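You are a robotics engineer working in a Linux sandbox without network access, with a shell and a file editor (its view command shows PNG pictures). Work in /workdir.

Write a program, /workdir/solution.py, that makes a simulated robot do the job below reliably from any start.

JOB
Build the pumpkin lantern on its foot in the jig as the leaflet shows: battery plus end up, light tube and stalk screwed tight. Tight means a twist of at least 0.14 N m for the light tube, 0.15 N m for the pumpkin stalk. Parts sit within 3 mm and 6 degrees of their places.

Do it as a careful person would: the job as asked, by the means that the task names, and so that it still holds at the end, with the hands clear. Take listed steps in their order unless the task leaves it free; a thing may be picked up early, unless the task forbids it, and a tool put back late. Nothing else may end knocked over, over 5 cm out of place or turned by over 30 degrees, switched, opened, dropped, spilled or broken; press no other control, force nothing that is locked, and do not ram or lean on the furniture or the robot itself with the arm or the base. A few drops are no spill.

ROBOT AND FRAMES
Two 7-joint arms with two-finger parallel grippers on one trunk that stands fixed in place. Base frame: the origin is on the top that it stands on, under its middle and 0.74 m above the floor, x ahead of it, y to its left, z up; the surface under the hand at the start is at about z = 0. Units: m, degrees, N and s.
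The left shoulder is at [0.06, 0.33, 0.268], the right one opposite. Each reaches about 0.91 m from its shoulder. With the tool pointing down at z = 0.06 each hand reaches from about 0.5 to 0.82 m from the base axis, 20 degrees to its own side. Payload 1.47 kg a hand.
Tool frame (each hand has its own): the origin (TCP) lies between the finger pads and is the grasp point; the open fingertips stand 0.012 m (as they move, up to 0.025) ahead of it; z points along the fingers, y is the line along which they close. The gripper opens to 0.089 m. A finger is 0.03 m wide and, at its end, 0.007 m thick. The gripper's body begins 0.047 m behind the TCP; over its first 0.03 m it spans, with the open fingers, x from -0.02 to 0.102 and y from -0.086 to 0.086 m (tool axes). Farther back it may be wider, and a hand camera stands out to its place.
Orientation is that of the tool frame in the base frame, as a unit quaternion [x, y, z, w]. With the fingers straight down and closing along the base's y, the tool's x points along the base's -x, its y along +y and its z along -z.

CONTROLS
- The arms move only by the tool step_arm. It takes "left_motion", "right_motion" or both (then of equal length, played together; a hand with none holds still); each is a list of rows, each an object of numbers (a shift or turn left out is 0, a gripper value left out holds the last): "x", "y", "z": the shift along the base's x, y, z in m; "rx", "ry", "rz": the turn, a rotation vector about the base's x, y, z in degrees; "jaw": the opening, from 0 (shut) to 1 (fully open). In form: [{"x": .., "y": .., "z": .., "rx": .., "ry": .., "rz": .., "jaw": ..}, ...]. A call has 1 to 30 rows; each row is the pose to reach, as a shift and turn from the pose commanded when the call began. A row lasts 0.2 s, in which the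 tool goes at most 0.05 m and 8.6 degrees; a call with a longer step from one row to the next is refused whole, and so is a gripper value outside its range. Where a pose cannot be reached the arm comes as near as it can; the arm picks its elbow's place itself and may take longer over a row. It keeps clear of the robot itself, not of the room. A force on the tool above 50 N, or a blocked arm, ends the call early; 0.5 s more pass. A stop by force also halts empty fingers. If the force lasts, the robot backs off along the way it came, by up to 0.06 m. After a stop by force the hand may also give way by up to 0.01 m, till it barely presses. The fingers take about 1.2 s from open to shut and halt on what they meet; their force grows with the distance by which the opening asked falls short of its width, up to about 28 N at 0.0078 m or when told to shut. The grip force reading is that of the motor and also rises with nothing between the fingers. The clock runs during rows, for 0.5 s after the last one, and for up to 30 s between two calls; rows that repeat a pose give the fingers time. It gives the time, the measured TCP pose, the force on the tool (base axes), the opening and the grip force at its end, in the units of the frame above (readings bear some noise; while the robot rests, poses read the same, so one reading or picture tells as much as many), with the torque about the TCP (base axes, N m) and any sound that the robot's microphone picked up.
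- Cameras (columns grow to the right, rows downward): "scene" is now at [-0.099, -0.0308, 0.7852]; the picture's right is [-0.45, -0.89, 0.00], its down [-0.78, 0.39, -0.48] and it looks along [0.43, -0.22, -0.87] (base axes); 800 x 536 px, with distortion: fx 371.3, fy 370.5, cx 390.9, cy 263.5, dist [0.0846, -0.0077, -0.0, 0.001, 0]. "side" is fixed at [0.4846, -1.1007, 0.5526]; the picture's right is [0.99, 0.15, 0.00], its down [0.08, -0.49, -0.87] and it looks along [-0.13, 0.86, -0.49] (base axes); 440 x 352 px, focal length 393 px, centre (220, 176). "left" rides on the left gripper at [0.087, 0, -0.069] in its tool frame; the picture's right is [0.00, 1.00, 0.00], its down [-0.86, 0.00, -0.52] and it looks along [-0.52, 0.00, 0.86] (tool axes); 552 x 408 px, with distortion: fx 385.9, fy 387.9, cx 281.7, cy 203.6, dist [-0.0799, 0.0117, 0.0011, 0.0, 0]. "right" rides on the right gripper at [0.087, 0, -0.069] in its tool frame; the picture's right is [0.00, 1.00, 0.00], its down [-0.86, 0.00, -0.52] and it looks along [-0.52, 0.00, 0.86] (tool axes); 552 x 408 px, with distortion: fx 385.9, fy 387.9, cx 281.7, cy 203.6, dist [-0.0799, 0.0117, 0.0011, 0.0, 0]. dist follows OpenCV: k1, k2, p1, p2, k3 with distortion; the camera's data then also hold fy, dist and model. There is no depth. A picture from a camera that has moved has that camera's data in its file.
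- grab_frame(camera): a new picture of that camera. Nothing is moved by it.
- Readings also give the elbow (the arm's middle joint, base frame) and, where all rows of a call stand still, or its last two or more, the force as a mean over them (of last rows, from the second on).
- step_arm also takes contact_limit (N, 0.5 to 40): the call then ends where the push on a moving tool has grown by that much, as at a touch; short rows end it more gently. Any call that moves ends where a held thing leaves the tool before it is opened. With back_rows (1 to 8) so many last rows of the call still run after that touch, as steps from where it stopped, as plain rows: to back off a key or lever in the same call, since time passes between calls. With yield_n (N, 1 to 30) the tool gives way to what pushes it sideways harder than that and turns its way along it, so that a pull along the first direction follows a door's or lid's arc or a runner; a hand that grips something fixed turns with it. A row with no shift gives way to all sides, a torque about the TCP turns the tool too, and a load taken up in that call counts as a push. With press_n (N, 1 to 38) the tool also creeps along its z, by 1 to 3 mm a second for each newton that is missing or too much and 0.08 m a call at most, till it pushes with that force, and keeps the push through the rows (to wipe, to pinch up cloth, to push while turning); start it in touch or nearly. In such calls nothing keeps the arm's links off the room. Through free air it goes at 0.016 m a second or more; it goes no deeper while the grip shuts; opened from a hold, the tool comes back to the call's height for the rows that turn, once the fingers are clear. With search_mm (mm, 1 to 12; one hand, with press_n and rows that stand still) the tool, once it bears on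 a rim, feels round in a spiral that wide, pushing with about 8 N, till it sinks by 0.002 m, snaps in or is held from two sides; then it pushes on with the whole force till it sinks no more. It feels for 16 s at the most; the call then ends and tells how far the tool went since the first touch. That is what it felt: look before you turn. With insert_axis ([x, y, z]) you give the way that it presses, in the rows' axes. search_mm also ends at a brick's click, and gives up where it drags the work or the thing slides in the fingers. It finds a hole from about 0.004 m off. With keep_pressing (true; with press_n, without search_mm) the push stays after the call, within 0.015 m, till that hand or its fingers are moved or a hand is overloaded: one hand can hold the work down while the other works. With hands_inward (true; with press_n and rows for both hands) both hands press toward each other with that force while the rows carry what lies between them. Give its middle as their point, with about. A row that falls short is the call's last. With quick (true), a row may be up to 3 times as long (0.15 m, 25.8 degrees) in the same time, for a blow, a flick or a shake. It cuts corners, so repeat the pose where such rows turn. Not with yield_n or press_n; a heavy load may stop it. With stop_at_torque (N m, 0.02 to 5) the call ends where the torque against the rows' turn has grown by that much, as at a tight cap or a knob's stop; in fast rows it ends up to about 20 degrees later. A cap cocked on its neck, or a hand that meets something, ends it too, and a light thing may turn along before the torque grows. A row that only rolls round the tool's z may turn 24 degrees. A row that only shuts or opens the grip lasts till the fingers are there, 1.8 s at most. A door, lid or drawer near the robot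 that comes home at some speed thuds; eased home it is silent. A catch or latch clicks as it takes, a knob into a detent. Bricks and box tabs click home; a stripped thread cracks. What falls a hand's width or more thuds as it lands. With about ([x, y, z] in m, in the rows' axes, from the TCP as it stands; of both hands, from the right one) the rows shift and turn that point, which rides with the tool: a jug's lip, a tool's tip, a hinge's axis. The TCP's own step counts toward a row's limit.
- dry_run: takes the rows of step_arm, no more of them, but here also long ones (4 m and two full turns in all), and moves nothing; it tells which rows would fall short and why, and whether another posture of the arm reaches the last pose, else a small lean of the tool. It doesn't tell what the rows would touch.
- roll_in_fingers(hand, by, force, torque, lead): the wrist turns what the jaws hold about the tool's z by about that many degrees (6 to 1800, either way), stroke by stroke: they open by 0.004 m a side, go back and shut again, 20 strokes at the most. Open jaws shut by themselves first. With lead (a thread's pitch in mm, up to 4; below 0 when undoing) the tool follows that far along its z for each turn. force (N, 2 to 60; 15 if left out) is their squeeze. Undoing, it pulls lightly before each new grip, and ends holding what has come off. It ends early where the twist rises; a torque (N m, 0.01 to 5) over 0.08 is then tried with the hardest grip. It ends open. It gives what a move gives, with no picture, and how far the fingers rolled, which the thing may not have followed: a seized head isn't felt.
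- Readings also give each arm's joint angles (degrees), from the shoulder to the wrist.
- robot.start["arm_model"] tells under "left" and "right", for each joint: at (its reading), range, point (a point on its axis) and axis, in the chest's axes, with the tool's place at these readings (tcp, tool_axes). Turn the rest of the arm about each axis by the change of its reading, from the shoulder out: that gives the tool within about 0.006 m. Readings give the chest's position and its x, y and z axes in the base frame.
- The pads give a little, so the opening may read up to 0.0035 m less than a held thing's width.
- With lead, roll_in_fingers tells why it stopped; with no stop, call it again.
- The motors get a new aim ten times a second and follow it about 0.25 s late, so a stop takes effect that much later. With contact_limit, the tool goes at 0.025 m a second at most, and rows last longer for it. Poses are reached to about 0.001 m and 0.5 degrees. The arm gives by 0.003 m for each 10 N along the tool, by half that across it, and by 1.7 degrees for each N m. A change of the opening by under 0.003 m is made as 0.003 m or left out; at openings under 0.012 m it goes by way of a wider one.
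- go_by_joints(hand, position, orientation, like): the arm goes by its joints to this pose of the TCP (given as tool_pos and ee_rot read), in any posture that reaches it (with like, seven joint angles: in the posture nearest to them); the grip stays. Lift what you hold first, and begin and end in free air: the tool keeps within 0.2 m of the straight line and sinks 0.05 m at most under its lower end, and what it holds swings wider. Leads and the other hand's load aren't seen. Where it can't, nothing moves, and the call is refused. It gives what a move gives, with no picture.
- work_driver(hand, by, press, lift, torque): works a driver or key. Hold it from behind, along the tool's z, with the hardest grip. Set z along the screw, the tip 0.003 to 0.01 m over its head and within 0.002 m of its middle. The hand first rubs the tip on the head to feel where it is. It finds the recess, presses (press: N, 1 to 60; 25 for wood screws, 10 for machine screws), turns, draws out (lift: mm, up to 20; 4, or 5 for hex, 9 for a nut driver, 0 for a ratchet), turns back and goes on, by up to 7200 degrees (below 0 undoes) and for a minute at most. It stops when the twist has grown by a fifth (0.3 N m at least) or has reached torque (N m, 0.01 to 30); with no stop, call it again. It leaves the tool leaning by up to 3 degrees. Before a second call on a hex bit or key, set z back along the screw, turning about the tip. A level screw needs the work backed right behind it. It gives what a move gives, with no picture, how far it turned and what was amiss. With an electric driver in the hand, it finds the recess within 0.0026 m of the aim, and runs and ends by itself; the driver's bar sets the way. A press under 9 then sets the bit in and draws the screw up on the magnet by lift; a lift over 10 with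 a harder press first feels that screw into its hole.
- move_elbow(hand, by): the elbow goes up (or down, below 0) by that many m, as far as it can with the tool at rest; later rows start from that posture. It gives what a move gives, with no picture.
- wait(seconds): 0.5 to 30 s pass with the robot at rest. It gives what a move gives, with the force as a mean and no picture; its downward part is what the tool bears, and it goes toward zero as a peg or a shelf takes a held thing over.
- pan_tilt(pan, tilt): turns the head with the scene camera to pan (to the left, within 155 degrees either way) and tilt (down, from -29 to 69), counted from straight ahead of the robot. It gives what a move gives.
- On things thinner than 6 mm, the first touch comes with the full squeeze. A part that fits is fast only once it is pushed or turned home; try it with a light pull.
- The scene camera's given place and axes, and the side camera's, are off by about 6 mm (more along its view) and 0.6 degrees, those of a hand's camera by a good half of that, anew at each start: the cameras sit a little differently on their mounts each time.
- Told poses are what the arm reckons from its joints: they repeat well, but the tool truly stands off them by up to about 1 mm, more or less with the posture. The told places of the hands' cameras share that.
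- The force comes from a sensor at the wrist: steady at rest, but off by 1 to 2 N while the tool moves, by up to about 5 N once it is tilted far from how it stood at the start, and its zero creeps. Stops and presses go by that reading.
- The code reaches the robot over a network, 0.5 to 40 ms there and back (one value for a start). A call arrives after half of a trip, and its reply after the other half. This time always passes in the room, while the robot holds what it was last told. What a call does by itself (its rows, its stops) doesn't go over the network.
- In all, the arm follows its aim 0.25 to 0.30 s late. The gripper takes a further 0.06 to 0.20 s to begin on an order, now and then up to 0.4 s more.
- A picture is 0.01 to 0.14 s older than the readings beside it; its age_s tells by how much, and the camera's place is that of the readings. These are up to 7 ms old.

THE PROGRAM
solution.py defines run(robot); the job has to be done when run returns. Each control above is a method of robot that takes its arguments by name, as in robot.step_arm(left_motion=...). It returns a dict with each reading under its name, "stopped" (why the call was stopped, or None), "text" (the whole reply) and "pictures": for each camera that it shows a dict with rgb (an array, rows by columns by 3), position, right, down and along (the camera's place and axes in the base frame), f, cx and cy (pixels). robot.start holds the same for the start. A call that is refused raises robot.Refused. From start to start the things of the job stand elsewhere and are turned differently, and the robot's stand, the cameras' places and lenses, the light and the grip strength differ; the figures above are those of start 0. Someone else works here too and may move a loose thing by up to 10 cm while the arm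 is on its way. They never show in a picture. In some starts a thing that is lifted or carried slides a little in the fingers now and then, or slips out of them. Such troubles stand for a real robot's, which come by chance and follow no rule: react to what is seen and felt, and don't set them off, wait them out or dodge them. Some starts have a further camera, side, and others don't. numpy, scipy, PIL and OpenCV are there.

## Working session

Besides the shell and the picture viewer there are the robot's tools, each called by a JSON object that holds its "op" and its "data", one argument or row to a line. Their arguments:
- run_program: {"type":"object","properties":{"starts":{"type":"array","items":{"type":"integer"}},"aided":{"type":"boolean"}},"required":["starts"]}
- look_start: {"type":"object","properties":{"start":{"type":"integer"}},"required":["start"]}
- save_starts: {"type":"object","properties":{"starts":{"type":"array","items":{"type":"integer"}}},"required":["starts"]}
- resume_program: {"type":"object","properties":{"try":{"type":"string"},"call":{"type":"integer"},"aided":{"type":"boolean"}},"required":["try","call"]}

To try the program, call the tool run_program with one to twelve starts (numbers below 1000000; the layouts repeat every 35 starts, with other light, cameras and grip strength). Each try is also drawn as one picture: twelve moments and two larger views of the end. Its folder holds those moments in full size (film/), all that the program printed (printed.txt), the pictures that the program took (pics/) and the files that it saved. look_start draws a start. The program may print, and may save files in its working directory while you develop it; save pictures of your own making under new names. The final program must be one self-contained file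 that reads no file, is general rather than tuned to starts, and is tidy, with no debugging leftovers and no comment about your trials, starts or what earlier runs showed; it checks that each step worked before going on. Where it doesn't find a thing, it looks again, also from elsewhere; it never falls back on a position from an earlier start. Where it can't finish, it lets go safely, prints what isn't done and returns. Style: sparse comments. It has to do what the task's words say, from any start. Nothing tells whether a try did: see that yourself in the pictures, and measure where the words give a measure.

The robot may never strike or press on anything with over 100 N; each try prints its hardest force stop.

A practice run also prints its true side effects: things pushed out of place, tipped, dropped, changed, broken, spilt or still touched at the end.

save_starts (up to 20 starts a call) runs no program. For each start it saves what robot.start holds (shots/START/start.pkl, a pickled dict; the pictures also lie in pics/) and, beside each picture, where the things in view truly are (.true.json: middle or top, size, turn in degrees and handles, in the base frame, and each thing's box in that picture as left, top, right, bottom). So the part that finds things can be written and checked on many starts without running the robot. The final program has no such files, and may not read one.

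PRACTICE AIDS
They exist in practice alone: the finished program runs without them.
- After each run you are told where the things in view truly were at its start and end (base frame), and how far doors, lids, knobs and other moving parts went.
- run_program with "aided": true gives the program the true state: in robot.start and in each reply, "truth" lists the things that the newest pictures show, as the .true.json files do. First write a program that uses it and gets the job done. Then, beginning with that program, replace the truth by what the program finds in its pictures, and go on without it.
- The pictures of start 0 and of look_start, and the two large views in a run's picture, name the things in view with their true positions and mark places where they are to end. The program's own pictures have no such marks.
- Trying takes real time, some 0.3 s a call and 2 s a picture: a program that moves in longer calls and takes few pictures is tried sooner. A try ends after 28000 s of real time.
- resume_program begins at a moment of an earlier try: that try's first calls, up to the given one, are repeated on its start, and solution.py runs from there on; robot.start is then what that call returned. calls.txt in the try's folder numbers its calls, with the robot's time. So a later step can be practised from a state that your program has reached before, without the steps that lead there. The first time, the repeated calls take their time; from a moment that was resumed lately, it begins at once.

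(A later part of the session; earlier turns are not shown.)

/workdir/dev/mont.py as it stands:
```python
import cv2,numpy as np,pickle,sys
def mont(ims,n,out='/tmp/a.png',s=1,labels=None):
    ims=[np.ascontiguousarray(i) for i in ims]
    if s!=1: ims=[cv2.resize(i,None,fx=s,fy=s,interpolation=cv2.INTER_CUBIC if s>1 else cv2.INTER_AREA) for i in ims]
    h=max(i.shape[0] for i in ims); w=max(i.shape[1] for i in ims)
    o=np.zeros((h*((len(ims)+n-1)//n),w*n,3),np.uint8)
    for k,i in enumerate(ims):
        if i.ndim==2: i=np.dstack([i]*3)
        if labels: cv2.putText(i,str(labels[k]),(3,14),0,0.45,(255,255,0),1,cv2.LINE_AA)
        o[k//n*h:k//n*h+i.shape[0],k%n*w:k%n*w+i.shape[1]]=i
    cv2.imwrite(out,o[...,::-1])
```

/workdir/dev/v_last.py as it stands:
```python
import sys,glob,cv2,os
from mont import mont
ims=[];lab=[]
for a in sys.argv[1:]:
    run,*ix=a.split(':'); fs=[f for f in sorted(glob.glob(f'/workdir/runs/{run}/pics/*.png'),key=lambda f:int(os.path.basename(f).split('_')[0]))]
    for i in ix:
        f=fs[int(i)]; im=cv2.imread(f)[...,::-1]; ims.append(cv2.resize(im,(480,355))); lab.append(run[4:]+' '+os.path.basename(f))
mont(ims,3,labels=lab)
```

```bash
cd /workdir/runs; for s in 18; do echo == $s; cut -c1-200 037_start$s/log.txt | grep -v "forces\|tighten\|fingers\|] grip\|=== add\| cal " | sed -n '/DROP leaf/,$p' | head -75; done; cd ../dev; python3 v_last.py 037_start33:-1:-2:-3:-4:-5:-6 037_start15:-1:-2:-3:-4:-5:-6; cp /tmp/a.png /tmp/b.png
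```

```text
== 18
[1189] DROP leaf [0.42 0.12 0.14] [-0.  0.  0.]
[1192] TROUBLE add the leaf slipped out of the left hand | call:1025 < jaw:1169 < cut:2316 < travel:1122 < hover:2027 < hover:2319 < bring:2034 < add:2188
[1227] pick leaf left q0.93 d0.9 a0.4 tilt35 w0.022 True [0.41 0.2  0.  ] [ 2.61 15.  ] | err [ 0.12 -0.32  0.82] tilt 0/0
[1234] DROP leaf [0.38 0.21 0.22] [-0.01 -0.    0.  ]
[1237] TROUBLE add the leaf slipped out of the left hand | call:1025 < jaw:1169 < cut:2316 < travel:1122 < hover:2027 < hover:2319 < bring:2034 < add:2188
[1257] pick leaf left q0.66 d0.4 a1.3 tilt0 w0.032 False [0.51 0.16 0.  ] [1.55 9.75] | err [-0.98 -0.25 -1.61] tilt 180/173
[1266] held leaf left ['l'] q0.91 s1.00 [-0.18 -0.22  1.29] [ 0.06 -7.23 -3.39] | err [-1.16 -1.34 -1.42] tilt 173/173
[1283] pick leaf left q0.69 d0.2 a0.2 tilt0 w0.032 False [ 0.31 -0.11  0.  ] [ 2.17 15.  ] | err [-1.33 -0.06 -0.9 ] tilt 180/173
[1292] held leaf left ['l'] q0.89 s1.00 [ 0.14 -0.28  1.58] [ 0.18 -6.89 -3.  ] | err [-0.92 -0.94 -0.32] tilt 173/173
[1309] pick leaf left q0.64 d52.7 a180.0 tilt180 w0.022 True [ 0.31 -0.11  0.  ] [-215.43 -230.43] | err [-2.42  0.68 -4.41] tilt 180/173
[1310] TROUBLE add no way was found to grip the leaf | pick:1697 < fetch:1974 < add:2187
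[1322] pick leaf right q0.65 d1.0 a1.1 tilt0 w0.022 True [ 0.31 -0.11  0.  ] [ 2.55 15.  ] | err [-1.77  0.11 -0.15] tilt 0/173
[1326] stopped step_arm stopped in row 1 (right hand): the force on the tool passed its limit at 50 N (the readings are from after the stop); the commanded pose is now the measured one
[1328] TROUBLE add the right hand closed to 0 mm, not 22 mm | grip:1627 < pick:1688 < fetch:1974 < add:2187
[1338] pick leaf right q0.60 d51.9 a180.0 tilt180 w0.022 True [ 0.31 -0.11  0.  ] [-213.85 -228.85] | err [-0.93  0.22 -2.85] tilt 180/173
[1358] nudge left [ 0.31 -0.11  0.  ] [ 0.04 -0.07  0.  ] 0.0
[1370] TROUBLE add no way was found to grip the leaf | pick:1697 < fetch:1974 < add:2187
[1381] pick leaf left q0.67 d51.3 a180.0 tilt180 w0.022 True [ 0.33 -0.16  0.  ] [-213.38 -228.38] | err [-1.25  1.05 -2.4 ] tilt 180/173
[1388] pick leaf left q0.54 d1.3 a0.1 tilt0 w0.032 False [ 0.33 -0.17  0.  ] [ 1.71 15.  ] | err [-1.4   0.22 -1.43] tilt 180/173
[1397] held leaf left ['l'] q0.84 s1.00 [ 0.29 -0.17  1.15] [-0.38 -7.01 -4.63] | err [-1.27 -0.24 -0.59] tilt 173/173
[1404] held leaf left ['l', 'r'] q0.88 s0.76 [ 0.19 -0.2   1.24] [-2.68 -7.13 -4.48] | err [-1.27 -0.42 -0.72] tilt 172/173
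[1424] pick leaf right q0.61 d43.5 a179.8 tilt180 w0.032 False [ 0.31 -0.11  0.01] [-206.32 -221.32] | err [-0.03 -0.8   4.05] tilt 0/173
[1431] pick leaf right q0.68 d2.5 a0.3 tilt0 w0.022 True [ 0.31 -0.11  0.  ] [ 4.57 15.  ] | err [-1.29 -0.87  1.87] tilt 0/173
[1442] held leaf right ['r'] q0.55 s0.90 [ 0.47  0.73 -0.45] [-0.25  0.39 -0.72] | err [-1.5   0.65  2.27] tilt 0/173
[1449] held leaf right ['r', 'l'] q0.49 s0.67 [ 0.31  0.98 -0.16] [-0.21 -0.09 -1.24] | err [-1.36  0.88  1.92] tilt 0/173
[1453] down right [-0.88 -0.07 18.79] F [-0.5 -1.1  0.4] M [0.07 0.04 0.01] 0.0221 True ['stops so far: 1, the hardest at 50 N']
[1471] felt right [-2.24  0.87 -1.73] F [-2.9 -1.6  7.3] M [0.11 0.03 0.  ] 0.0221 False ['the right tool went since the first touch: [0.0009, 0.0009, -0.0008]', 'stops so far: 1, the hardest at 50 N'
[1472] down right [-1.87  0.58 -1.62] F [-1.5 -0.9  1.5] M [0.08 0.03 0.01] 0.0221 True ['stops so far: 1, the hardest at 50 N']
[1477] yaws [(' leaf', -79.0), (' tube', -97.0), (' foot', -89.0)] -92.0
[1477] review [('lobe', 0.76), ('battery', 1.0), ('lobe', 0.63), ('lobe', 0.91), ('lobe', 1.0), ('lobe', 1.0), ('lobe', 0.9), ('crown', 0.91), ('leaf', 0.86)]
[1487] pick stalk right q0.89 d0.4 a0.0 tilt0 w0.023 True [ 0.44 -0.09  0.01] [12.71 15.  ] | err [-0.09 -0.57 -1.05] tilt 0/0
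[1497] DROP stalk [0.37 0.15 0.2 ] [-0.  0.  0.]
[1500] TROUBLE add the stalk slipped out of the right hand | call:1025 < jaw:1169 < cut:2316 < travel:1122 < hover:2027 < hover:2319 < bring:2034 < add:2188
[1548] pick stalk left q0.85 d0.0 a0.0 tilt4 w0.023 False [0.34 0.1  0.01] [1.16 2.07] | err [ 0.51 -0.5  -1.99] tilt 94/92
[1558] held stalk left ['l'] q0.42 s0.93 [-2.12 -0.09 -0.4 ] [2.92 1.99 5.15] | err [ 1.21  1.08 -1.47] tilt 92/93
[1566] held stalk left ['l', 'r'] q0.52 s0.59 [ 0.4   0.52 -0.39] [1.15 1.21 1.45] | err [-1.27 -0.51 -1.76] tilt 93/93
[1585] pick stalk left q0.60 d1.9 a1.0 tilt4 w0.023 False [ 0.37 -0.12  0.01] [ 1.65 15.  ] | err [-0.19 -0.16 -1.5 ] tilt 94/92
[1594] held stalk left ['l'] q0.42 s0.94 [-2.25  0.33  1.16] [ 0.21 -2.05 -3.51] | err [ 1.    1.77 -3.15] tilt 96/93
[1601] held stalk left ['l', 'r'] q0.48 s0.59 [ 1.09 -0.12 -1.19] [ 0.03 -0.94  3.68] | err [-0.87 -1.07 -0.05] tilt 95/93
[1619] pick stalk left q0.77 d0.0 a0.0 tilt4 w0.023 False [ 0.31 -0.11  0.01] [ 4.16 15.  ] | err [ 0.13 -1.41  1.04] tilt 94/92
[1629] held stalk left ['l'] q0.38 s0.93 [-0.54  0.74  0.41] [2.91 0.88 4.82] | err [ 0.07  0.26 -0.06] tilt 93/93
[1636] held stalk left ['l', 'r'] q0.44 s0.58 [ 1.01  0.92 -0.11] [ 0.82 -0.01  4.27] | err [-1.2  -0.71  0.37] tilt 94/93
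[1655] pick stalk left q0.80 d0.0 a0.0 tilt4 w0.023 False [ 0.31 -0.11  0.01] [ 4.24 15.  ] | err [ 0.2  -1.43  1.05] tilt 94/92
[1664] held stalk left ['l'] q0.44 s0.93 [-0.44  0.7   1.06] [-0.17  0.15  1.45] | err [-0.01  0.52 -0.18] tilt 94/93
[1671] held stalk left ['l', 'r'] q0.56 s0.59 [1.49 0.94 0.08] [0.08 0.55 1.55] | err [-2.08 -0.32  0.55] tilt 93/93
[1689] pick stalk left q0.61 d2.2 a0.3 tilt4 w0.023 False [ 0.34 -0.11  0.01] [ 2.19 15.  ] | err [-0.23 -0.19 -1.04] tilt 94/92
[1699] held stalk left ['l'] q0.45 s0.94 [-0.51  0.03  1.15] [ 3.56  0.45 -3.86] | err [ 0.29  0.43 -2.67] tilt 93/93
[1706] held stalk left ['l', 'r'] q0.48 s0.61 [ 1.43 -0.01 -1.43] [-0.61 -0.52  1.22] | err [-1.15 -0.4   0.63] tilt 95/93
[1715] TROUBLE add the stalk could not be taken in a way that serves | fetch:1982 < add:2187
[1725] pick stalk left q0.82 d0.0 a0.0 tilt4 w0.023 False [ 0.37 -0.12  0.01] [ 4.63 15.  ] | err [ 0.12 -1.72  1.55] tilt 94/92
[1734] held stalk left ['l'] q0.23 s0.97 [0.5  0.07 0.59] [ 2.8   1.66 -2.03] | err [-0.99 -0.64  0.56] tilt 92/93
[1742] held stalk left ['l', 'r'] q0.41 s0.61 [ 1.94 -0.   -0.31] [0.86 0.95 0.86] | err [-1.52 -1.45  1.78] tilt 93/93
[1761] pick stalk left q0.81 d0.0 a0.0 tilt4 w0.023 False [ 0.34 -0.11  0.01] [ 3.15 15.  ] | err [ 0.25  0.28 -0.05] tilt 94/92
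[1770] held stalk left ['l'] q0.30 s0.95 [ 0.07 -0.1   0.53] [-0.69  0.05 -2.19] | err [ 0.34 -0.18 -0.58] tilt 94/93
[1777] held stalk left ['l', 'r'] q0.50 s0.61 [ 1.92  0.18 -1.39] [ 0.05 -0.27 -0.58] | err [-1.03 -1.52  1.11] tilt 94/93
[1796] pick stalk left q0.82 d0.0 a0.0 tilt4 w0.023 False [ 0.34 -0.12  0.01] [ 4.72 15.  ] | err [ 0.36 -1.2   1.5 ] tilt 94/92
[1806] held stalk left ['l'] q0.30 s0.93 [-0.4   0.82  1.34] [ 0.27 -2.91  3.1 ] | err [-0.    0.36 -0.19] tilt 97/92
[1812] held stalk left ['l', 'r'] q0.49 s0.59 [1.65 0.39 0.19] [3.42 0.3  2.06] | err [-1.33 -1.33  0.69] tilt 94/92
[1831] pick stalk left q0.81 d0.0 a0.0 tilt4 w0.023 False [ 0.31 -0.11  0.01] [ 4.81 15.  ] | err [ 0.66 -0.8   1.7 ] tilt 94/92
[1841] held stalk left ['l'] q0.28 s0.94 [-0.56  0.33  2.59] [-0.14  2.65 -4.73] | err [ 0.67  0.44 -0.92] tilt 91/93
[1848] held stalk left ['l', 'r'] q0.26 s0.60 [0.46 0.34 1.8 ] [ 5.32  8.81 -2.4 ] | err [ 0.17 -0.09 -0.26] tilt 85/93
[1848] TROUBLE examine the stalk is not seen in the left hand | examine:1762
[1867] pick stalk left q0.82 d0.0 a0.0 tilt4 w0.023 False [ 0.34 -0.12  0.01] [ 5.17 15.  ] | err [ 0.54 -1.35  1.96] tilt 94/92
[1876] held stalk left ['l'] q0.40 s0.94 [-0.01  0.9   0.48] [2.47 1.31 1.5 ] | err [-1.13 -0.31  1.63] tilt 93/93
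[1882] held stalk left ['l', 'r'] q0.51 s0.58 [0.01 0.48 0.32] [0.03 0.2  3.99] | err [-0.88 -1.04  1.52] tilt 94/93
[1891] TROUBLE add the stalk could not be taken in a way that serves | fetch:1982 < add:2187
[1901] pick stalk left q0.81 d0.0 a0.0 tilt4 w0.023 False [ 0.31 -0.12  0.01] [ 5.12 15.  ] | err [-0.03 -1.1   1.95] tilt 94/92
[1911] held stalk left ['l'] q0.33 s0.89 [0.27 0.7  1.64] [2.72 4.16 9.13] | err [-1.01 -0.2  -0.03] tilt 90/92
[1918] held stalk left ['l', 'r'] q0.44 s0.59 [1.03 0.59 0.45] [4.51 1.26 1.99] | err [-1.51 -0.57  1.3 ] tilt 93/92
[1942] pick stalk right q0.78 d0.0 a0.0 tilt4 w0.023 False [ 0.37 -0.12  0.01] [ 3.01 15.  ] | err [-0.35 -1.29 -0.24] tilt 94/92
[1953] held stalk right ['r'] q0.41 s0.93 [-1.68 -0.1   2.49] [-1.24  3.56  3.29] | err [-2.13 -1.71 -3.04] tilt 98/93
[1962] held stalk right ['r', 'l'] q0.44 s0.61 [ 0.15 -0.31  0.69] [-0.08 -2.12  3.61] | err [-1.01 -0.32 -1.16] tilt 92/93
[1981] pick stalk right q0.78 d0.0 a0.0 tilt4 w0.023 False [ 0.46 -0.12  0.01] [ 2.18 15.  ] | err [-1.36 -0.49 -0.94] tilt 94/92
[1991] held stalk right ['r'] q0.24 s0.96 [-0.08  0.47 -1.12] [0.81 1.51 0.14] | err [-0.13 -1.06 -0.47] tilt 96/93
[1998] held stalk right ['r', 'l'] q0.47 s0.62 [-0.14  0.34  0.71] [-1.04 -0.78  0.78] | err [-0.15 -0.81 -2.38] tilt 93/93
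```

View /tmp/b.png

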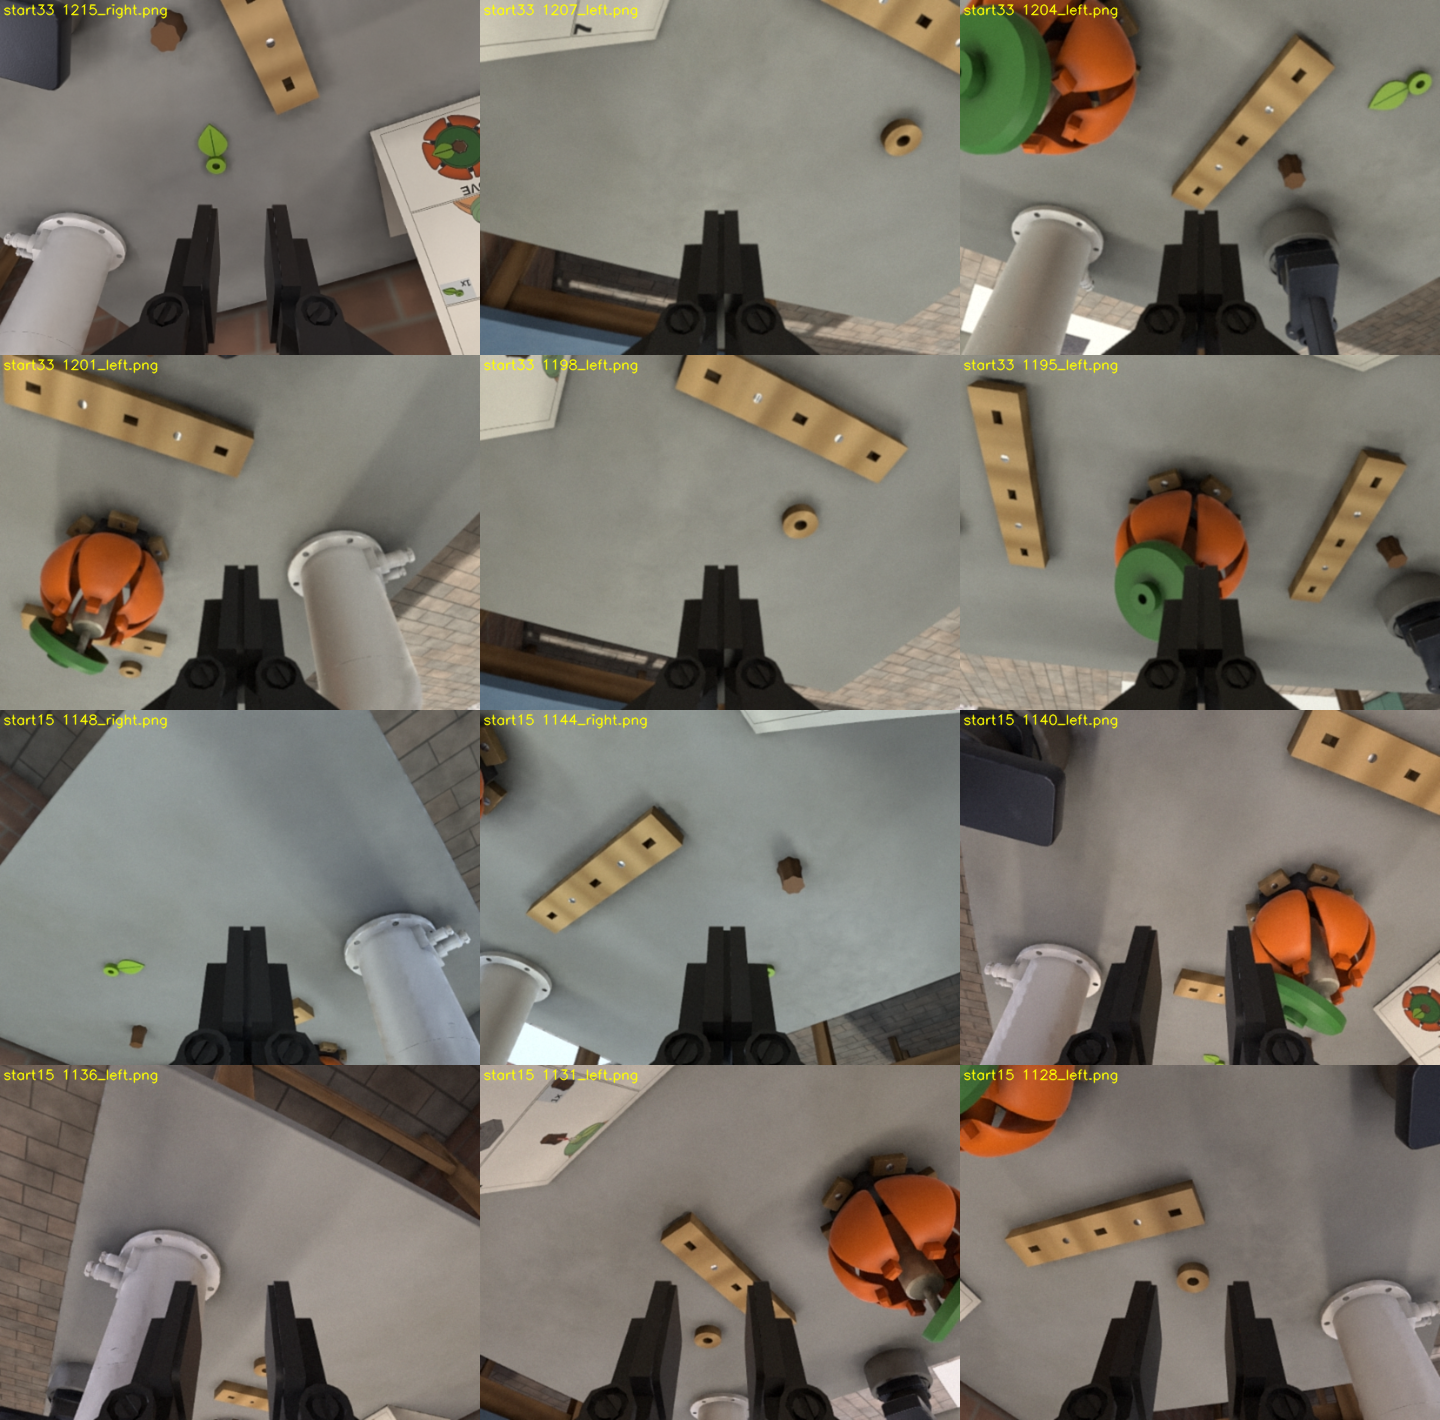

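```bash
cd /workdir/dev; ls; wc -l a_geom.py b_arm.py c_fit.py d_see.py e_parts.py f_rig.py g_scene.py h_hands.py i_job.py; cat build.py; cat a_geom.py b_arm.py
```

```text
__pycache__
a_geom.py
b_arm.py
build.py
c_fit.py
d_see.py
data.py
dbg_tail.py
devkit.py
drive.py
e_parts.py
ed.py
ex.py
f_rig.py
fit_fingers.py
fit_lobe.py
fit_parts.py
fit_rest.py
g_scene.py
h_hands.py
i_job.py
last.py
lobeP.npy
mont.py
off.py
old_job.txt
stress.py
t_cal.py
t_col.py
t_cover.py
t_det.py
t_dim.py
t_fp.py
t_ik.py
t_kin.py
t_lf.py
t_ov.py
t_ov2.py
t_plan.py
t_scene.py
truth.py
v_dist.py
v_last.py
v_log.py
v_miss.py
v_parts.py
v_post.py
v_tmp.py
v_tmp2.py
wood.npy
world.py
   131 a_geom.py
   274 b_arm.py
   122 c_fit.py
   222 d_see.py
   249 e_parts.py
   187 f_rig.py
   252 g_scene.py
   559 h_hands.py
   255 i_job.py
  2251 total
"""build.py [final]: concatenates the parts into ../solution.py"""
import sys,re
final='final' in sys.argv
out=''
for i,f in enumerate('a_geom b_arm c_fit d_see e_parts f_rig g_scene h_hands i_job'.split()):
    s=open(f'/workdir/dev/{f}.py').read()
    out+=s if i==0 else s.split('#<<<\n',1)[1]
if final:
    out=''.join(l for l in out.splitlines(True) if 'DBG' not in l)
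    out=re.sub(r'\n\n\n+(    (def|@))',r'\n\n\1',out)
else:
    out+='\n\n'+open('/workdir/dev/dbg_tail.py').read()
    for a in sys.argv[1:]: out+='\n'+open(a).read()
compile(out,'solution.py','exec')
open('/workdir/solution.py','w').write(out)
print(len(out.splitlines()),'lines')
"""Builds the pumpkin lantern: battery, light tube, six lobes, crown, leaf, stalk."""
import cv2
import numpy as np
from scipy.interpolate import CubicSpline
from scipy.spatial import cKDTree
from scipy.spatial.transform import Rotation

import copy, collections, resource; LOG, NOW = collections.deque(maxlen=8), [0.0]  # DBG
def bare(p): p = copy.copy(p); p.cache = {}; return p  # DBG
np.set_printoptions(precision=2, suppress=True, linewidth=200)  # DBG
def log(*a): print(f"[{NOW[0]:.0f}]", *a, file=open("log.txt", "a"))  # DBG
HANDS = ("left", "right")
OTHER = {"left": "right", "right": "left"}
EX, EY, EZ = np.eye(3)
FAR = 9.0


# ---------------------------------------------------------------- geometry

def unit(v):
    v = np.asarray(v, float)
    return v / np.maximum(np.linalg.norm(v, axis=-1, keepdims=True), 1e-12)


def turn(axis, degrees):
    return Rotation.from_rotvec(unit(axis) * np.radians(degrees)).as_matrix()


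def rotvec(R):
    return Rotation.from_matrix(R).as_rotvec()


def frame(p=(0, 0, 0), R=np.eye(3)):
    T = np.eye(4)
    T[:3, :3], T[:3, 3] = R, p
    return T


def inv(T):
    return frame(-T[:3, :3].T @ T[:3, 3], T[:3, :3].T)


def apply(T, points):
    return np.asarray(points, float) @ T[:3, :3].T + T[:3, 3]


def shifted(T, by):
    return frame(T[:3, 3] + by, T[:3, :3])


def twist(d):
    return frame(d[:3], Rotation.from_rotvec(d[3:]).as_matrix())


def axes(z, x):
    """The rotation with this z axis and its x axis nearest to x."""
    z = unit(z)
    x = unit(x - z * (z @ x))
    return np.column_stack([x, np.cross(z, x), z])


def heading(degrees):
    return np.array([np.cos(np.radians(degrees)), np.sin(np.radians(degrees)), 0.0])


def bearing(v):
    return np.degrees(np.arctan2(v[1], v[0]))


def angle(a, b):
    return np.degrees(np.arccos(np.clip(unit(a) @ unit(b), -1, 1)))


def wrap(degrees, period=360.0):
    return (degrees + period / 2) % period - period / 2


def gap(A, B):
    """Distance in m and angle in degrees between two poses."""
    return np.linalg.norm(A[:3, 3] - B[:3, 3]), np.degrees(np.linalg.norm(rotvec(A[:3, :3].T @ B[:3, :3])))


def blend(A, B, s):
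    part = Rotation.from_rotvec(s * rotvec(B[:3, :3] @ A[:3, :3].T)).as_matrix()
    return frame(A[:3, 3] + s * (B[:3, 3] - A[:3, 3]), part @ A[:3, :3])


class Picture:
    """A camera picture with its pose. Depth is the distance to the known things that may hide a part."""

    def __init__(self, data):
        self.rgb = np.ascontiguousarray(data["rgb"])
        self.hand = self.tool = self.tone = None
        along = np.asarray(data["along"], float)
        self.told = frame(data["position"], axes(along, np.asarray(data["right"], float)))
        self.pose = self.told
        self.focal = np.array([data["f"], data.get("fy", data["f"])])
        self.centre = np.array([data["cx"], data["cy"]])
        self.dist = np.array(data.get("dist", np.zeros(5)), float)
        self.size = np.array(self.rgb.shape[1::-1])
        self.depth = np.full(self.rgb.shape[:2], FAR, np.float32)
        self.cache = {}

    @property
    def hidden(self):
        return (self.depth < FAR).astype(np.uint8)

    def lens(self, local):
        xy = local[..., :2] / np.maximum(local[..., 2:], 1e-3)
        k1, k2, p1, p2, k3 = self.dist
        x, y = xy[..., 0], xy[..., 1]
        r2 = np.minimum(x * x + y * y, 3.0)
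        radial = 1 + r2 * (k1 + r2 * (k2 + r2 * k3))
        bent = np.stack([x * radial + 2 * p1 * x * y + p2 * (r2 + 2 * x * x),
                         y * radial + p1 * (r2 + 2 * y * y) + 2 * p2 * x * y], -1)
        return bent * self.focal + self.centre - 0.5

    def project(self, points):
        return self.lens(apply(inv(self.pose), points))

    def rays(self, pixels):
        K = np.array([[self.focal[0], 0, self.centre[0] - 0.5], [0, self.focal[1], self.centre[1] - 0.5], [0, 0, 1]])
        xy = cv2.undistortPoints(np.asarray(pixels, float).reshape(-1, 1, 2), K, self.dist)[:, 0]
        return unit(np.column_stack([xy, np.ones(len(xy))]) @ self.pose[:3, :3].T)

    def on_plane(self, pixels, z):
        d = self.rays(pixels)
        return self.pose[:3, 3] + d * ((z - self.pose[2, 3]) / np.minimum(d[:, 2:], -1e-3))

    def inside(self, pixels, margin=0):
        return np.all((pixels >= margin) & (pixels <= self.size - 1 - margin), axis=-1)
from a_geom import *
#<<<


# ---------------------------------------------------------------- arm model

# Spheres round the links: link, centre from the shoulder with the arm straight up, radius.
LINK_SPHERES = np.array([
    [0, 0, 0, -0.245, 0.066], [0, 0, 0, -0.18, 0.056], [0, 0, 0, -0.12, 0.056],
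    [1, 0, 0, -0.06, 0.058], [1, 0, 0.005, 0, 0.066],
    [2, 0, 0.075, 0, 0.066], [2, 0, 0.07, 0.06, 0.06], [2, 0, 0.035, 0.12, 0.06], [2, 0, 0, 0.18, 0.054],
    [3, 0.015, 0, 0.235, 0.054], [3, 0.0525, 0, 0.293, 0.06],
    [4, 0.0525, -0.07, 0.293, 0.058], [4, 0.01, -0.06, 0.33, 0.056], [4, -0.025, -0.035, 0.37, 0.056],
    [4, -0.025, 0, 0.39, 0.052], [4, -0.025, 0, 0.44, 0.048],
    [5, -0.025, 0, 0.49, 0.048], [5, -0.025, -0.025, 0.54, 0.048], [5, -0.025, -0.045, 0.59, 0.044],
    [5, -0.025, -0.045, 0.6355, 0.046],
    [6, -0.025, 0.01, 0.6355, 0.048], [6, -0.065, 0, 0.645, 0.046], [6, -0.101, 0, 0.62, 0.048],
    [6, -0.101, 0, 0.675, 0.046]])
OPEN = 0.089


def finger_reach(width):
    """How far the fingertips stand ahead of the TCP at this opening."""
    return np.sqrt(0.055 ** 2 - (width / 2 - 0.009) ** 2) - 0.030


def hand_boxes(width):
    """Lower and upper corners of boxes round the gripper in the tool frame; the fingertips come first."""
    tip, half = finger_reach(width), width / 2
    side = [([-0.015, half, tip - 0.03], [0.015, half + 0.0075, tip]),
            ([-0.017, half - 0.002, tip - 0.068], [0.017, half + 0.021, tip - 0.03]),
            ([-0.012, 0.02, -0.095], [0.012, 0.054 + 0.74 * half, tip - 0.062])]
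    boxes = []
    for lo, hi in side:
        boxes += [(lo, hi), ([lo[0], -hi[1], lo[2]], [hi[0], -lo[1], hi[2]])]
    boxes += [([-0.027, -0.052, -0.10], [0.027, 0.052, -0.047]), ([-0.038, -0.052, -0.19], [0.038, 0.052, -0.10]),
              ([-0.058, -0.018, -0.123], [-0.03, 0.018, -0.083]), ([0.068, -0.016, -0.102], [0.104, 0.016, -0.066]),
              ([0.03, -0.01, -0.13], [0.075, 0.01, -0.09])]
    return np.array(boxes)


class Arm:
    """Forward and inverse kinematics, for many joint vectors (radians) at once."""

    def __init__(self, model, chest):
        points, spin = np.array(model["point"]) + chest, unit(model["axis"])
        T, self.points, self.spin = np.eye(4), [], []
        for p, a, at in zip(points, spin, model["at"]):
            self.points.append(apply(T, p))
            self.spin.append(T[:3, :3] @ a)
            R = turn(a, -at)
            T = T @ frame(p - R @ p, R)
        self.points, self.spin = np.array(self.points), np.array(self.spin)
        self.rest = T @ frame(np.array(model["tcp"]) + chest, np.array(model["tool_axes"]).T)
        self.shoulder = self.points[0]
        self.low, self.high = np.radians(np.array(model["range"]) + [4, -4]).T
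        self.low[1] = np.radians(-59)
        self.cross = np.array([np.cross(np.eye(3), a) for a in self.spin])
        self.link = LINK_SPHERES[:, 0].astype(int)
        self.centres = LINK_SPHERES[:, 1:4] * [1, -np.sign(self.shoulder[1]), 1] + self.shoulder
        self.radii = LINK_SPHERES[:, 4]

    def links(self, q):
        s, c = np.sin(q)[..., None, None], np.cos(q)[..., None, None]
        R = np.eye(3) + s * self.cross + (1 - c) * (self.cross @ self.cross)
        step = np.zeros(q.shape + (4, 4))
        step[..., :3, :3], step[..., 3, 3] = R, 1
        step[..., :3, 3] = self.points - (R @ self.points[..., None])[..., 0]
        out = np.empty((len(q), 8, 4, 4))
        out[:, 0] = np.eye(4)
        for i in range(7):
            out[:, i + 1] = out[:, i] @ step[:, i]
        return out

    def tool(self, q):
        return self.links(np.atleast_2d(q))[:, 7] @ self.rest

    def spheres(self, links):
        T = links[:, self.link]
        return (T[..., :3, :3] @ self.centres[..., None])[..., 0] + T[..., :3, 3]

    def jacobian(self, links):
        T = links[:, 7] @ self.rest
        R = links[:, :7, :3, :3]
        spin = (R @ self.spin[..., None])[..., 0]
        points = (R @ self.points[..., None])[..., 0] + links[:, :7, :3, 3]
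        J = np.concatenate([np.cross(spin, T[:, None, :3, 3] - points), 0.3 * spin], 2)
        return T, J.transpose(0, 2, 1)

    def solve(self, goals, q, swivel=None, rounds=12):
        """Joints that reach the goals from q, and which of them do; swivel draws the third joint to a value."""
        q = np.array(q, float)
        for k in range(rounds + 1):
            T, J = self.jacobian(self.links(q))
            spin = Rotation.from_matrix(goals[:, :3, :3] @ T[:, :3, :3].transpose(0, 2, 1)).as_rotvec()
            error = np.hstack([goals[:, :3, 3] - T[:, :3, 3], 0.3 * spin])
            size = np.linalg.norm(error, axis=1)
            if k == rounds:
                return q, size < 5e-4
            drift = np.zeros_like(q)
            if swivel is not None and k < rounds - 4:
                drift = 0.5 * (np.maximum(self.low + 0.3 - q, 0) - np.maximum(q - self.high + 0.3, 0))
                drift[:, 2] += 0.5 * np.clip(swivel - q[:, 2], -0.6, 0.6)
            error *= np.minimum(1, 0.2 / np.maximum(size, 1e-9))[:, None]
            damped = J @ J.transpose(0, 2, 1) + np.eye(6) * (1e-5 + 0.01 * np.minimum(size, 0.2))[:, None, None]
            step = J.transpose(0, 2, 1) @ np.linalg.solve(damped, error[..., None] - J @ drift[..., None])
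            q += step[..., 0] + drift
            if swivel is not None:
                q[:, 4::2] = wrap(q[:, 4::2], 2 * np.pi)
            free = q[:, 6].copy()
            q = np.clip(q, self.low, self.high)
            if swivel is not None and k < rounds - 4:
                q[:, 6] = free

    def postures(self, goals):
        """Several postures for each goal: the joints, and the index of the goal that each reaches."""
        goals = np.asarray(goals)
        seeds = np.radians([[0, 0], [0, 100], [0, -100], [45, 0], [-45, 0], [90, 0], [-90, 0]])
        index = np.repeat(np.arange(len(goals)), len(seeds))
        swivel, roll = np.tile(seeds, (len(goals), 1)).T
        goals = goals[index]
        wrist = goals[:, :3, 3] - 0.25 * goals[:, :3, 2] - self.shoulder
        q = np.tile(np.radians([0.0, 5, 0, 100, 0, 70, 0]), (len(goals), 1))
        q[:, 0] = np.arctan2(wrist[:, 1], wrist[:, 0]) * self.spin[0, 2] - 0.8 * swivel
        q[:, 2], q[:, 4] = swivel, roll
        left = self.tool(q)[:, :3, :3].transpose(0, 2, 1) @ goals[:, :3, :3]
        q[:, 6] = np.arctan2(left[:, 1, 0] - left[:, 0, 1], left[:, 0, 0] + left[:, 1, 1]) * self.spin[6, 2]
        q, good = self.solve(goals, q, swivel, 22)
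        return q[good], index[good]

    def strain(self, q):
        """Low for upright postures far from joint limits and singularities."""
        ease = np.linalg.svd(self.jacobian(self.links(q))[1], compute_uv=False)[:, -1]
        limit = np.maximum(0.35 - np.minimum(q - self.low, self.high - q), 0) / 0.35
        return (0.35 * q[:, 2] ** 2 + 0.1 * q[:, 4] ** 2 + 1.5 * (limit ** 2).sum(1)
                + 4 * (np.maximum(0.09 - ease, 0) / 0.09) ** 2 + np.maximum(-q[:, 1] - 0.9, 0))


def box_points(lo, hi, step):
    """Points on the faces of a box."""
    ticks = [np.linspace(a, b, int(np.ceil((b - a) / step)) + 1) for a, b in zip(lo, hi)]
    grid = np.stack(np.meshgrid(*ticks), -1).reshape(-1, 3)
    return grid[np.any(np.isclose(grid, lo) | np.isclose(grid, hi), axis=1)]


def box_corners(boxes):
    pick = np.array([[i, j, k] for i in (0, 1) for j in (0, 1) for k in (0, 1)])
    return boxes[:, pick, np.arange(3)]


def box_distance(points, boxes):
    out = np.full(len(points), np.inf)
    for lo, hi in boxes:
        d = np.maximum(lo - points, points - hi)
        out = np.minimum(out, np.sqrt((np.maximum(d, 0) ** 2).sum(1)) + np.minimum(d.max(1), 0))
    return out


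def hand_points(width, step=0.012):
    return np.vstack([box_points(lo, hi, step) for lo, hi in hand_boxes(width)])


def mast_points():
    rings = [[r * np.cos(a), r * np.sin(a), z] for a in np.linspace(0, 2 * np.pi, 30)
             for r, z in ((0.054, 0.005), (0.054, 0.02), (0.054, 0.035), (0.04, 0.055), (0.035, 0.075))]
    pole = box_points([-0.02, -0.02, 0.11], [0.02, 0.02, 0.72], 0.02)
    pole[:, 0] -= (pole[:, 2] - 0.11) * 0.246
    return np.vstack([rings, box_points([-0.112, -0.028, 0.088], [0.077, 0.028, 0.115], 0.01), pole,
                      box_points([-0.21, -0.07, 0.72], [-0.04, 0.07, 0.9], 0.03)])


class Space:
    """What one arm has to keep clear of. Slack is the room left beyond the margins, in m."""

    def __init__(self, arm, points, balls, walls, width, load=None, margin=0.02, floor=0.08):
        self.arm, self.points, self.balls, self.walls = arm, points, balls, walls
        self.tree = cKDTree(points)
        self.boxes, self.load, self.margin, self.floor = hand_boxes(width), load, margin, floor
        self.corners = box_corners(self.boxes).reshape(-1, 3)
        if load is not None:
            self.corners = np.vstack([self.corners, load])

    def near_hand(self, tools, points, radii):
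        """Distance from the gripper to the nearest of these spheres, up to about 0.03 m."""
        middle = tools[:, :3, 3] - 0.075 * tools[:, :3, 2]
        square = (points ** 2).sum(1) - 2 * middle @ points.T + (middle ** 2).sum(1)[:, None]
        i, j = np.nonzero(square < (0.16 + radii) ** 2)
        local = np.einsum("nk,nkj->nj", points[j] - tools[i, :3, 3], tools[i, :3, :3])
        near = np.all(abs(local - [0.023, 0, -0.082]) < [0.111, 0.117, 0.138] + radii[j, None], axis=1)
        out = np.full(len(tools), 0.03)
        np.minimum.at(out, i[near], box_distance(local[near], self.boxes) - radii[j[near]])
        return out

    def hand_slack(self, tools):
        tools = np.asarray(tools)
        corners = self.corners @ tools[:, :3, :3].transpose(0, 2, 1) + tools[:, None, :3, 3]
        slack = [self.near_hand(tools, self.points, np.zeros(len(self.points))) - self.margin,
                 self.near_hand(tools, self.balls[:, :3], self.balls[:, 3]) - 0.015,
                 corners[..., 2].min(1) - self.floor]
        slack += [(corners @ normal).min(1) - offset for normal, offset in self.walls]
        if self.load is not None:
            load = corners[:, -len(self.load):]
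            slack.append(self.tree.query(load, distance_upper_bound=0.05)[0].min(1) - self.margin)
            slack.append((np.linalg.norm(load[:, :, None] - self.balls[:, :3], axis=3) - self.balls[:, 3]).min((1, 2)) - 0.01)
        return np.min(slack, axis=0)

    def slack(self, q):
        arm = self.arm
        links = arm.links(np.atleast_2d(q))
        tools, centres = links[:, 7] @ arm.rest, arm.spheres(links)
        moving, radii = centres[:, arm.link >= 2], arm.radii[arm.link >= 2]
        slack = [self.hand_slack(tools), (moving[..., 2] - radii).min(1) - 0.04,
                 (self.tree.query(moving, distance_upper_bound=0.12)[0] - radii).min(1) - 0.018,
                 (np.linalg.norm(moving[:, :, None] - self.balls[:, :3], axis=3)
                  - radii[:, None] - self.balls[:, 3]).min((1, 2)) - 0.02]
        slack += [(moving @ normal - radii).min(1) - offset for normal, offset in self.walls]
        low, high = arm.link <= 2, arm.link >= 5
        slack.append((np.linalg.norm(centres[:, high, None] - centres[:, None, low], axis=3)
                      - arm.radii[high, None] - arm.radii[low]).min((1, 2)) - 0.008)
        own = arm.link <= 4
        local = (centres[:, own] - tools[:, None, :3, 3]) @ tools[:, :3, :3]
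        reach = box_distance(local.reshape(-1, 3), self.boxes).reshape(len(tools), -1)
        if self.load is not None:
            reach = np.minimum(reach, np.linalg.norm(local[:, :, None] - self.load, axis=3).min(2))
        slack.append((reach - arm.radii[own]).min(1) - 0.012)
        return np.min(slack, axis=0)

    def route(self, start, goal, rng, plain=True):
        """Joint waypoints from start to goal, or None. Plain ways, straight or over the top, are tried first."""
        ends = self.slack(np.array([start, goal]))
        if ends[1] < -0.012:
            return None

        def free_part(a, b):
            q = np.linspace(a, b, int(np.abs(b - a).max() / 0.035) + 2)
            near = [np.abs(q - end).max(1) < 0.35 for end in (start, goal)]
            allowed = np.minimum(near[0] * min(ends[0], 0), near[1] * min(ends[1], 0)) - 0.003
            bad = np.flatnonzero(self.slack(q) < allowed)
            return (True, b) if not len(bad) else (False, q[max(bad[0] - 2, 0)])

        def shortened(path):
            out, i = [], 0
            while i < len(path) - 1:
                i = next((j for j in range(len(path) - 1, i, -1) if free_part(path[i], path[j])[0]), None)
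                if i is None:
                    return None
                out.append(path[i])
            return out

        for lift in (0, 0.06, 0.12, 0.2) if plain else ():
            q = np.linspace(start, goal, 3)
            tools = self.arm.tool(q)
            tools[:, 2, 3] = np.maximum(tools[:, 2, 3], tools[::2, 2, 3].min()) + lift
            path = shortened([start, *self.arm.solve(tools, q)[0], goal])
            if path:
                return path
        trees = [[[start]], [[goal]]]
        for k in range(300):
            this, that = trees[k % 2], trees[1 - k % 2]
            aim = start + rng.uniform(-0.1, 1.1) * (goal - start) + rng.normal(size=7) * (0.3 + k / 300)
            aim[1] -= 0.25
            aim = np.clip(aim, self.arm.low, self.arm.high)
            way = min(this, key=lambda w: np.linalg.norm(w[-1] - aim))
            node = free_part(way[-1], aim)[1]
            if np.abs(node - way[-1]).max() < 0.05:
                continue
            this.append(way + [node])
            back = min(that, key=lambda w: np.linalg.norm(w[-1] - node))
            joined, last = free_part(back[-1], node)
            that.append(back + [last])
            if joined:
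                path = (this[-1] + back[::-1])[::1 - 2 * (k % 2)]
                return shortened(path) or path[1:]
        return None
```

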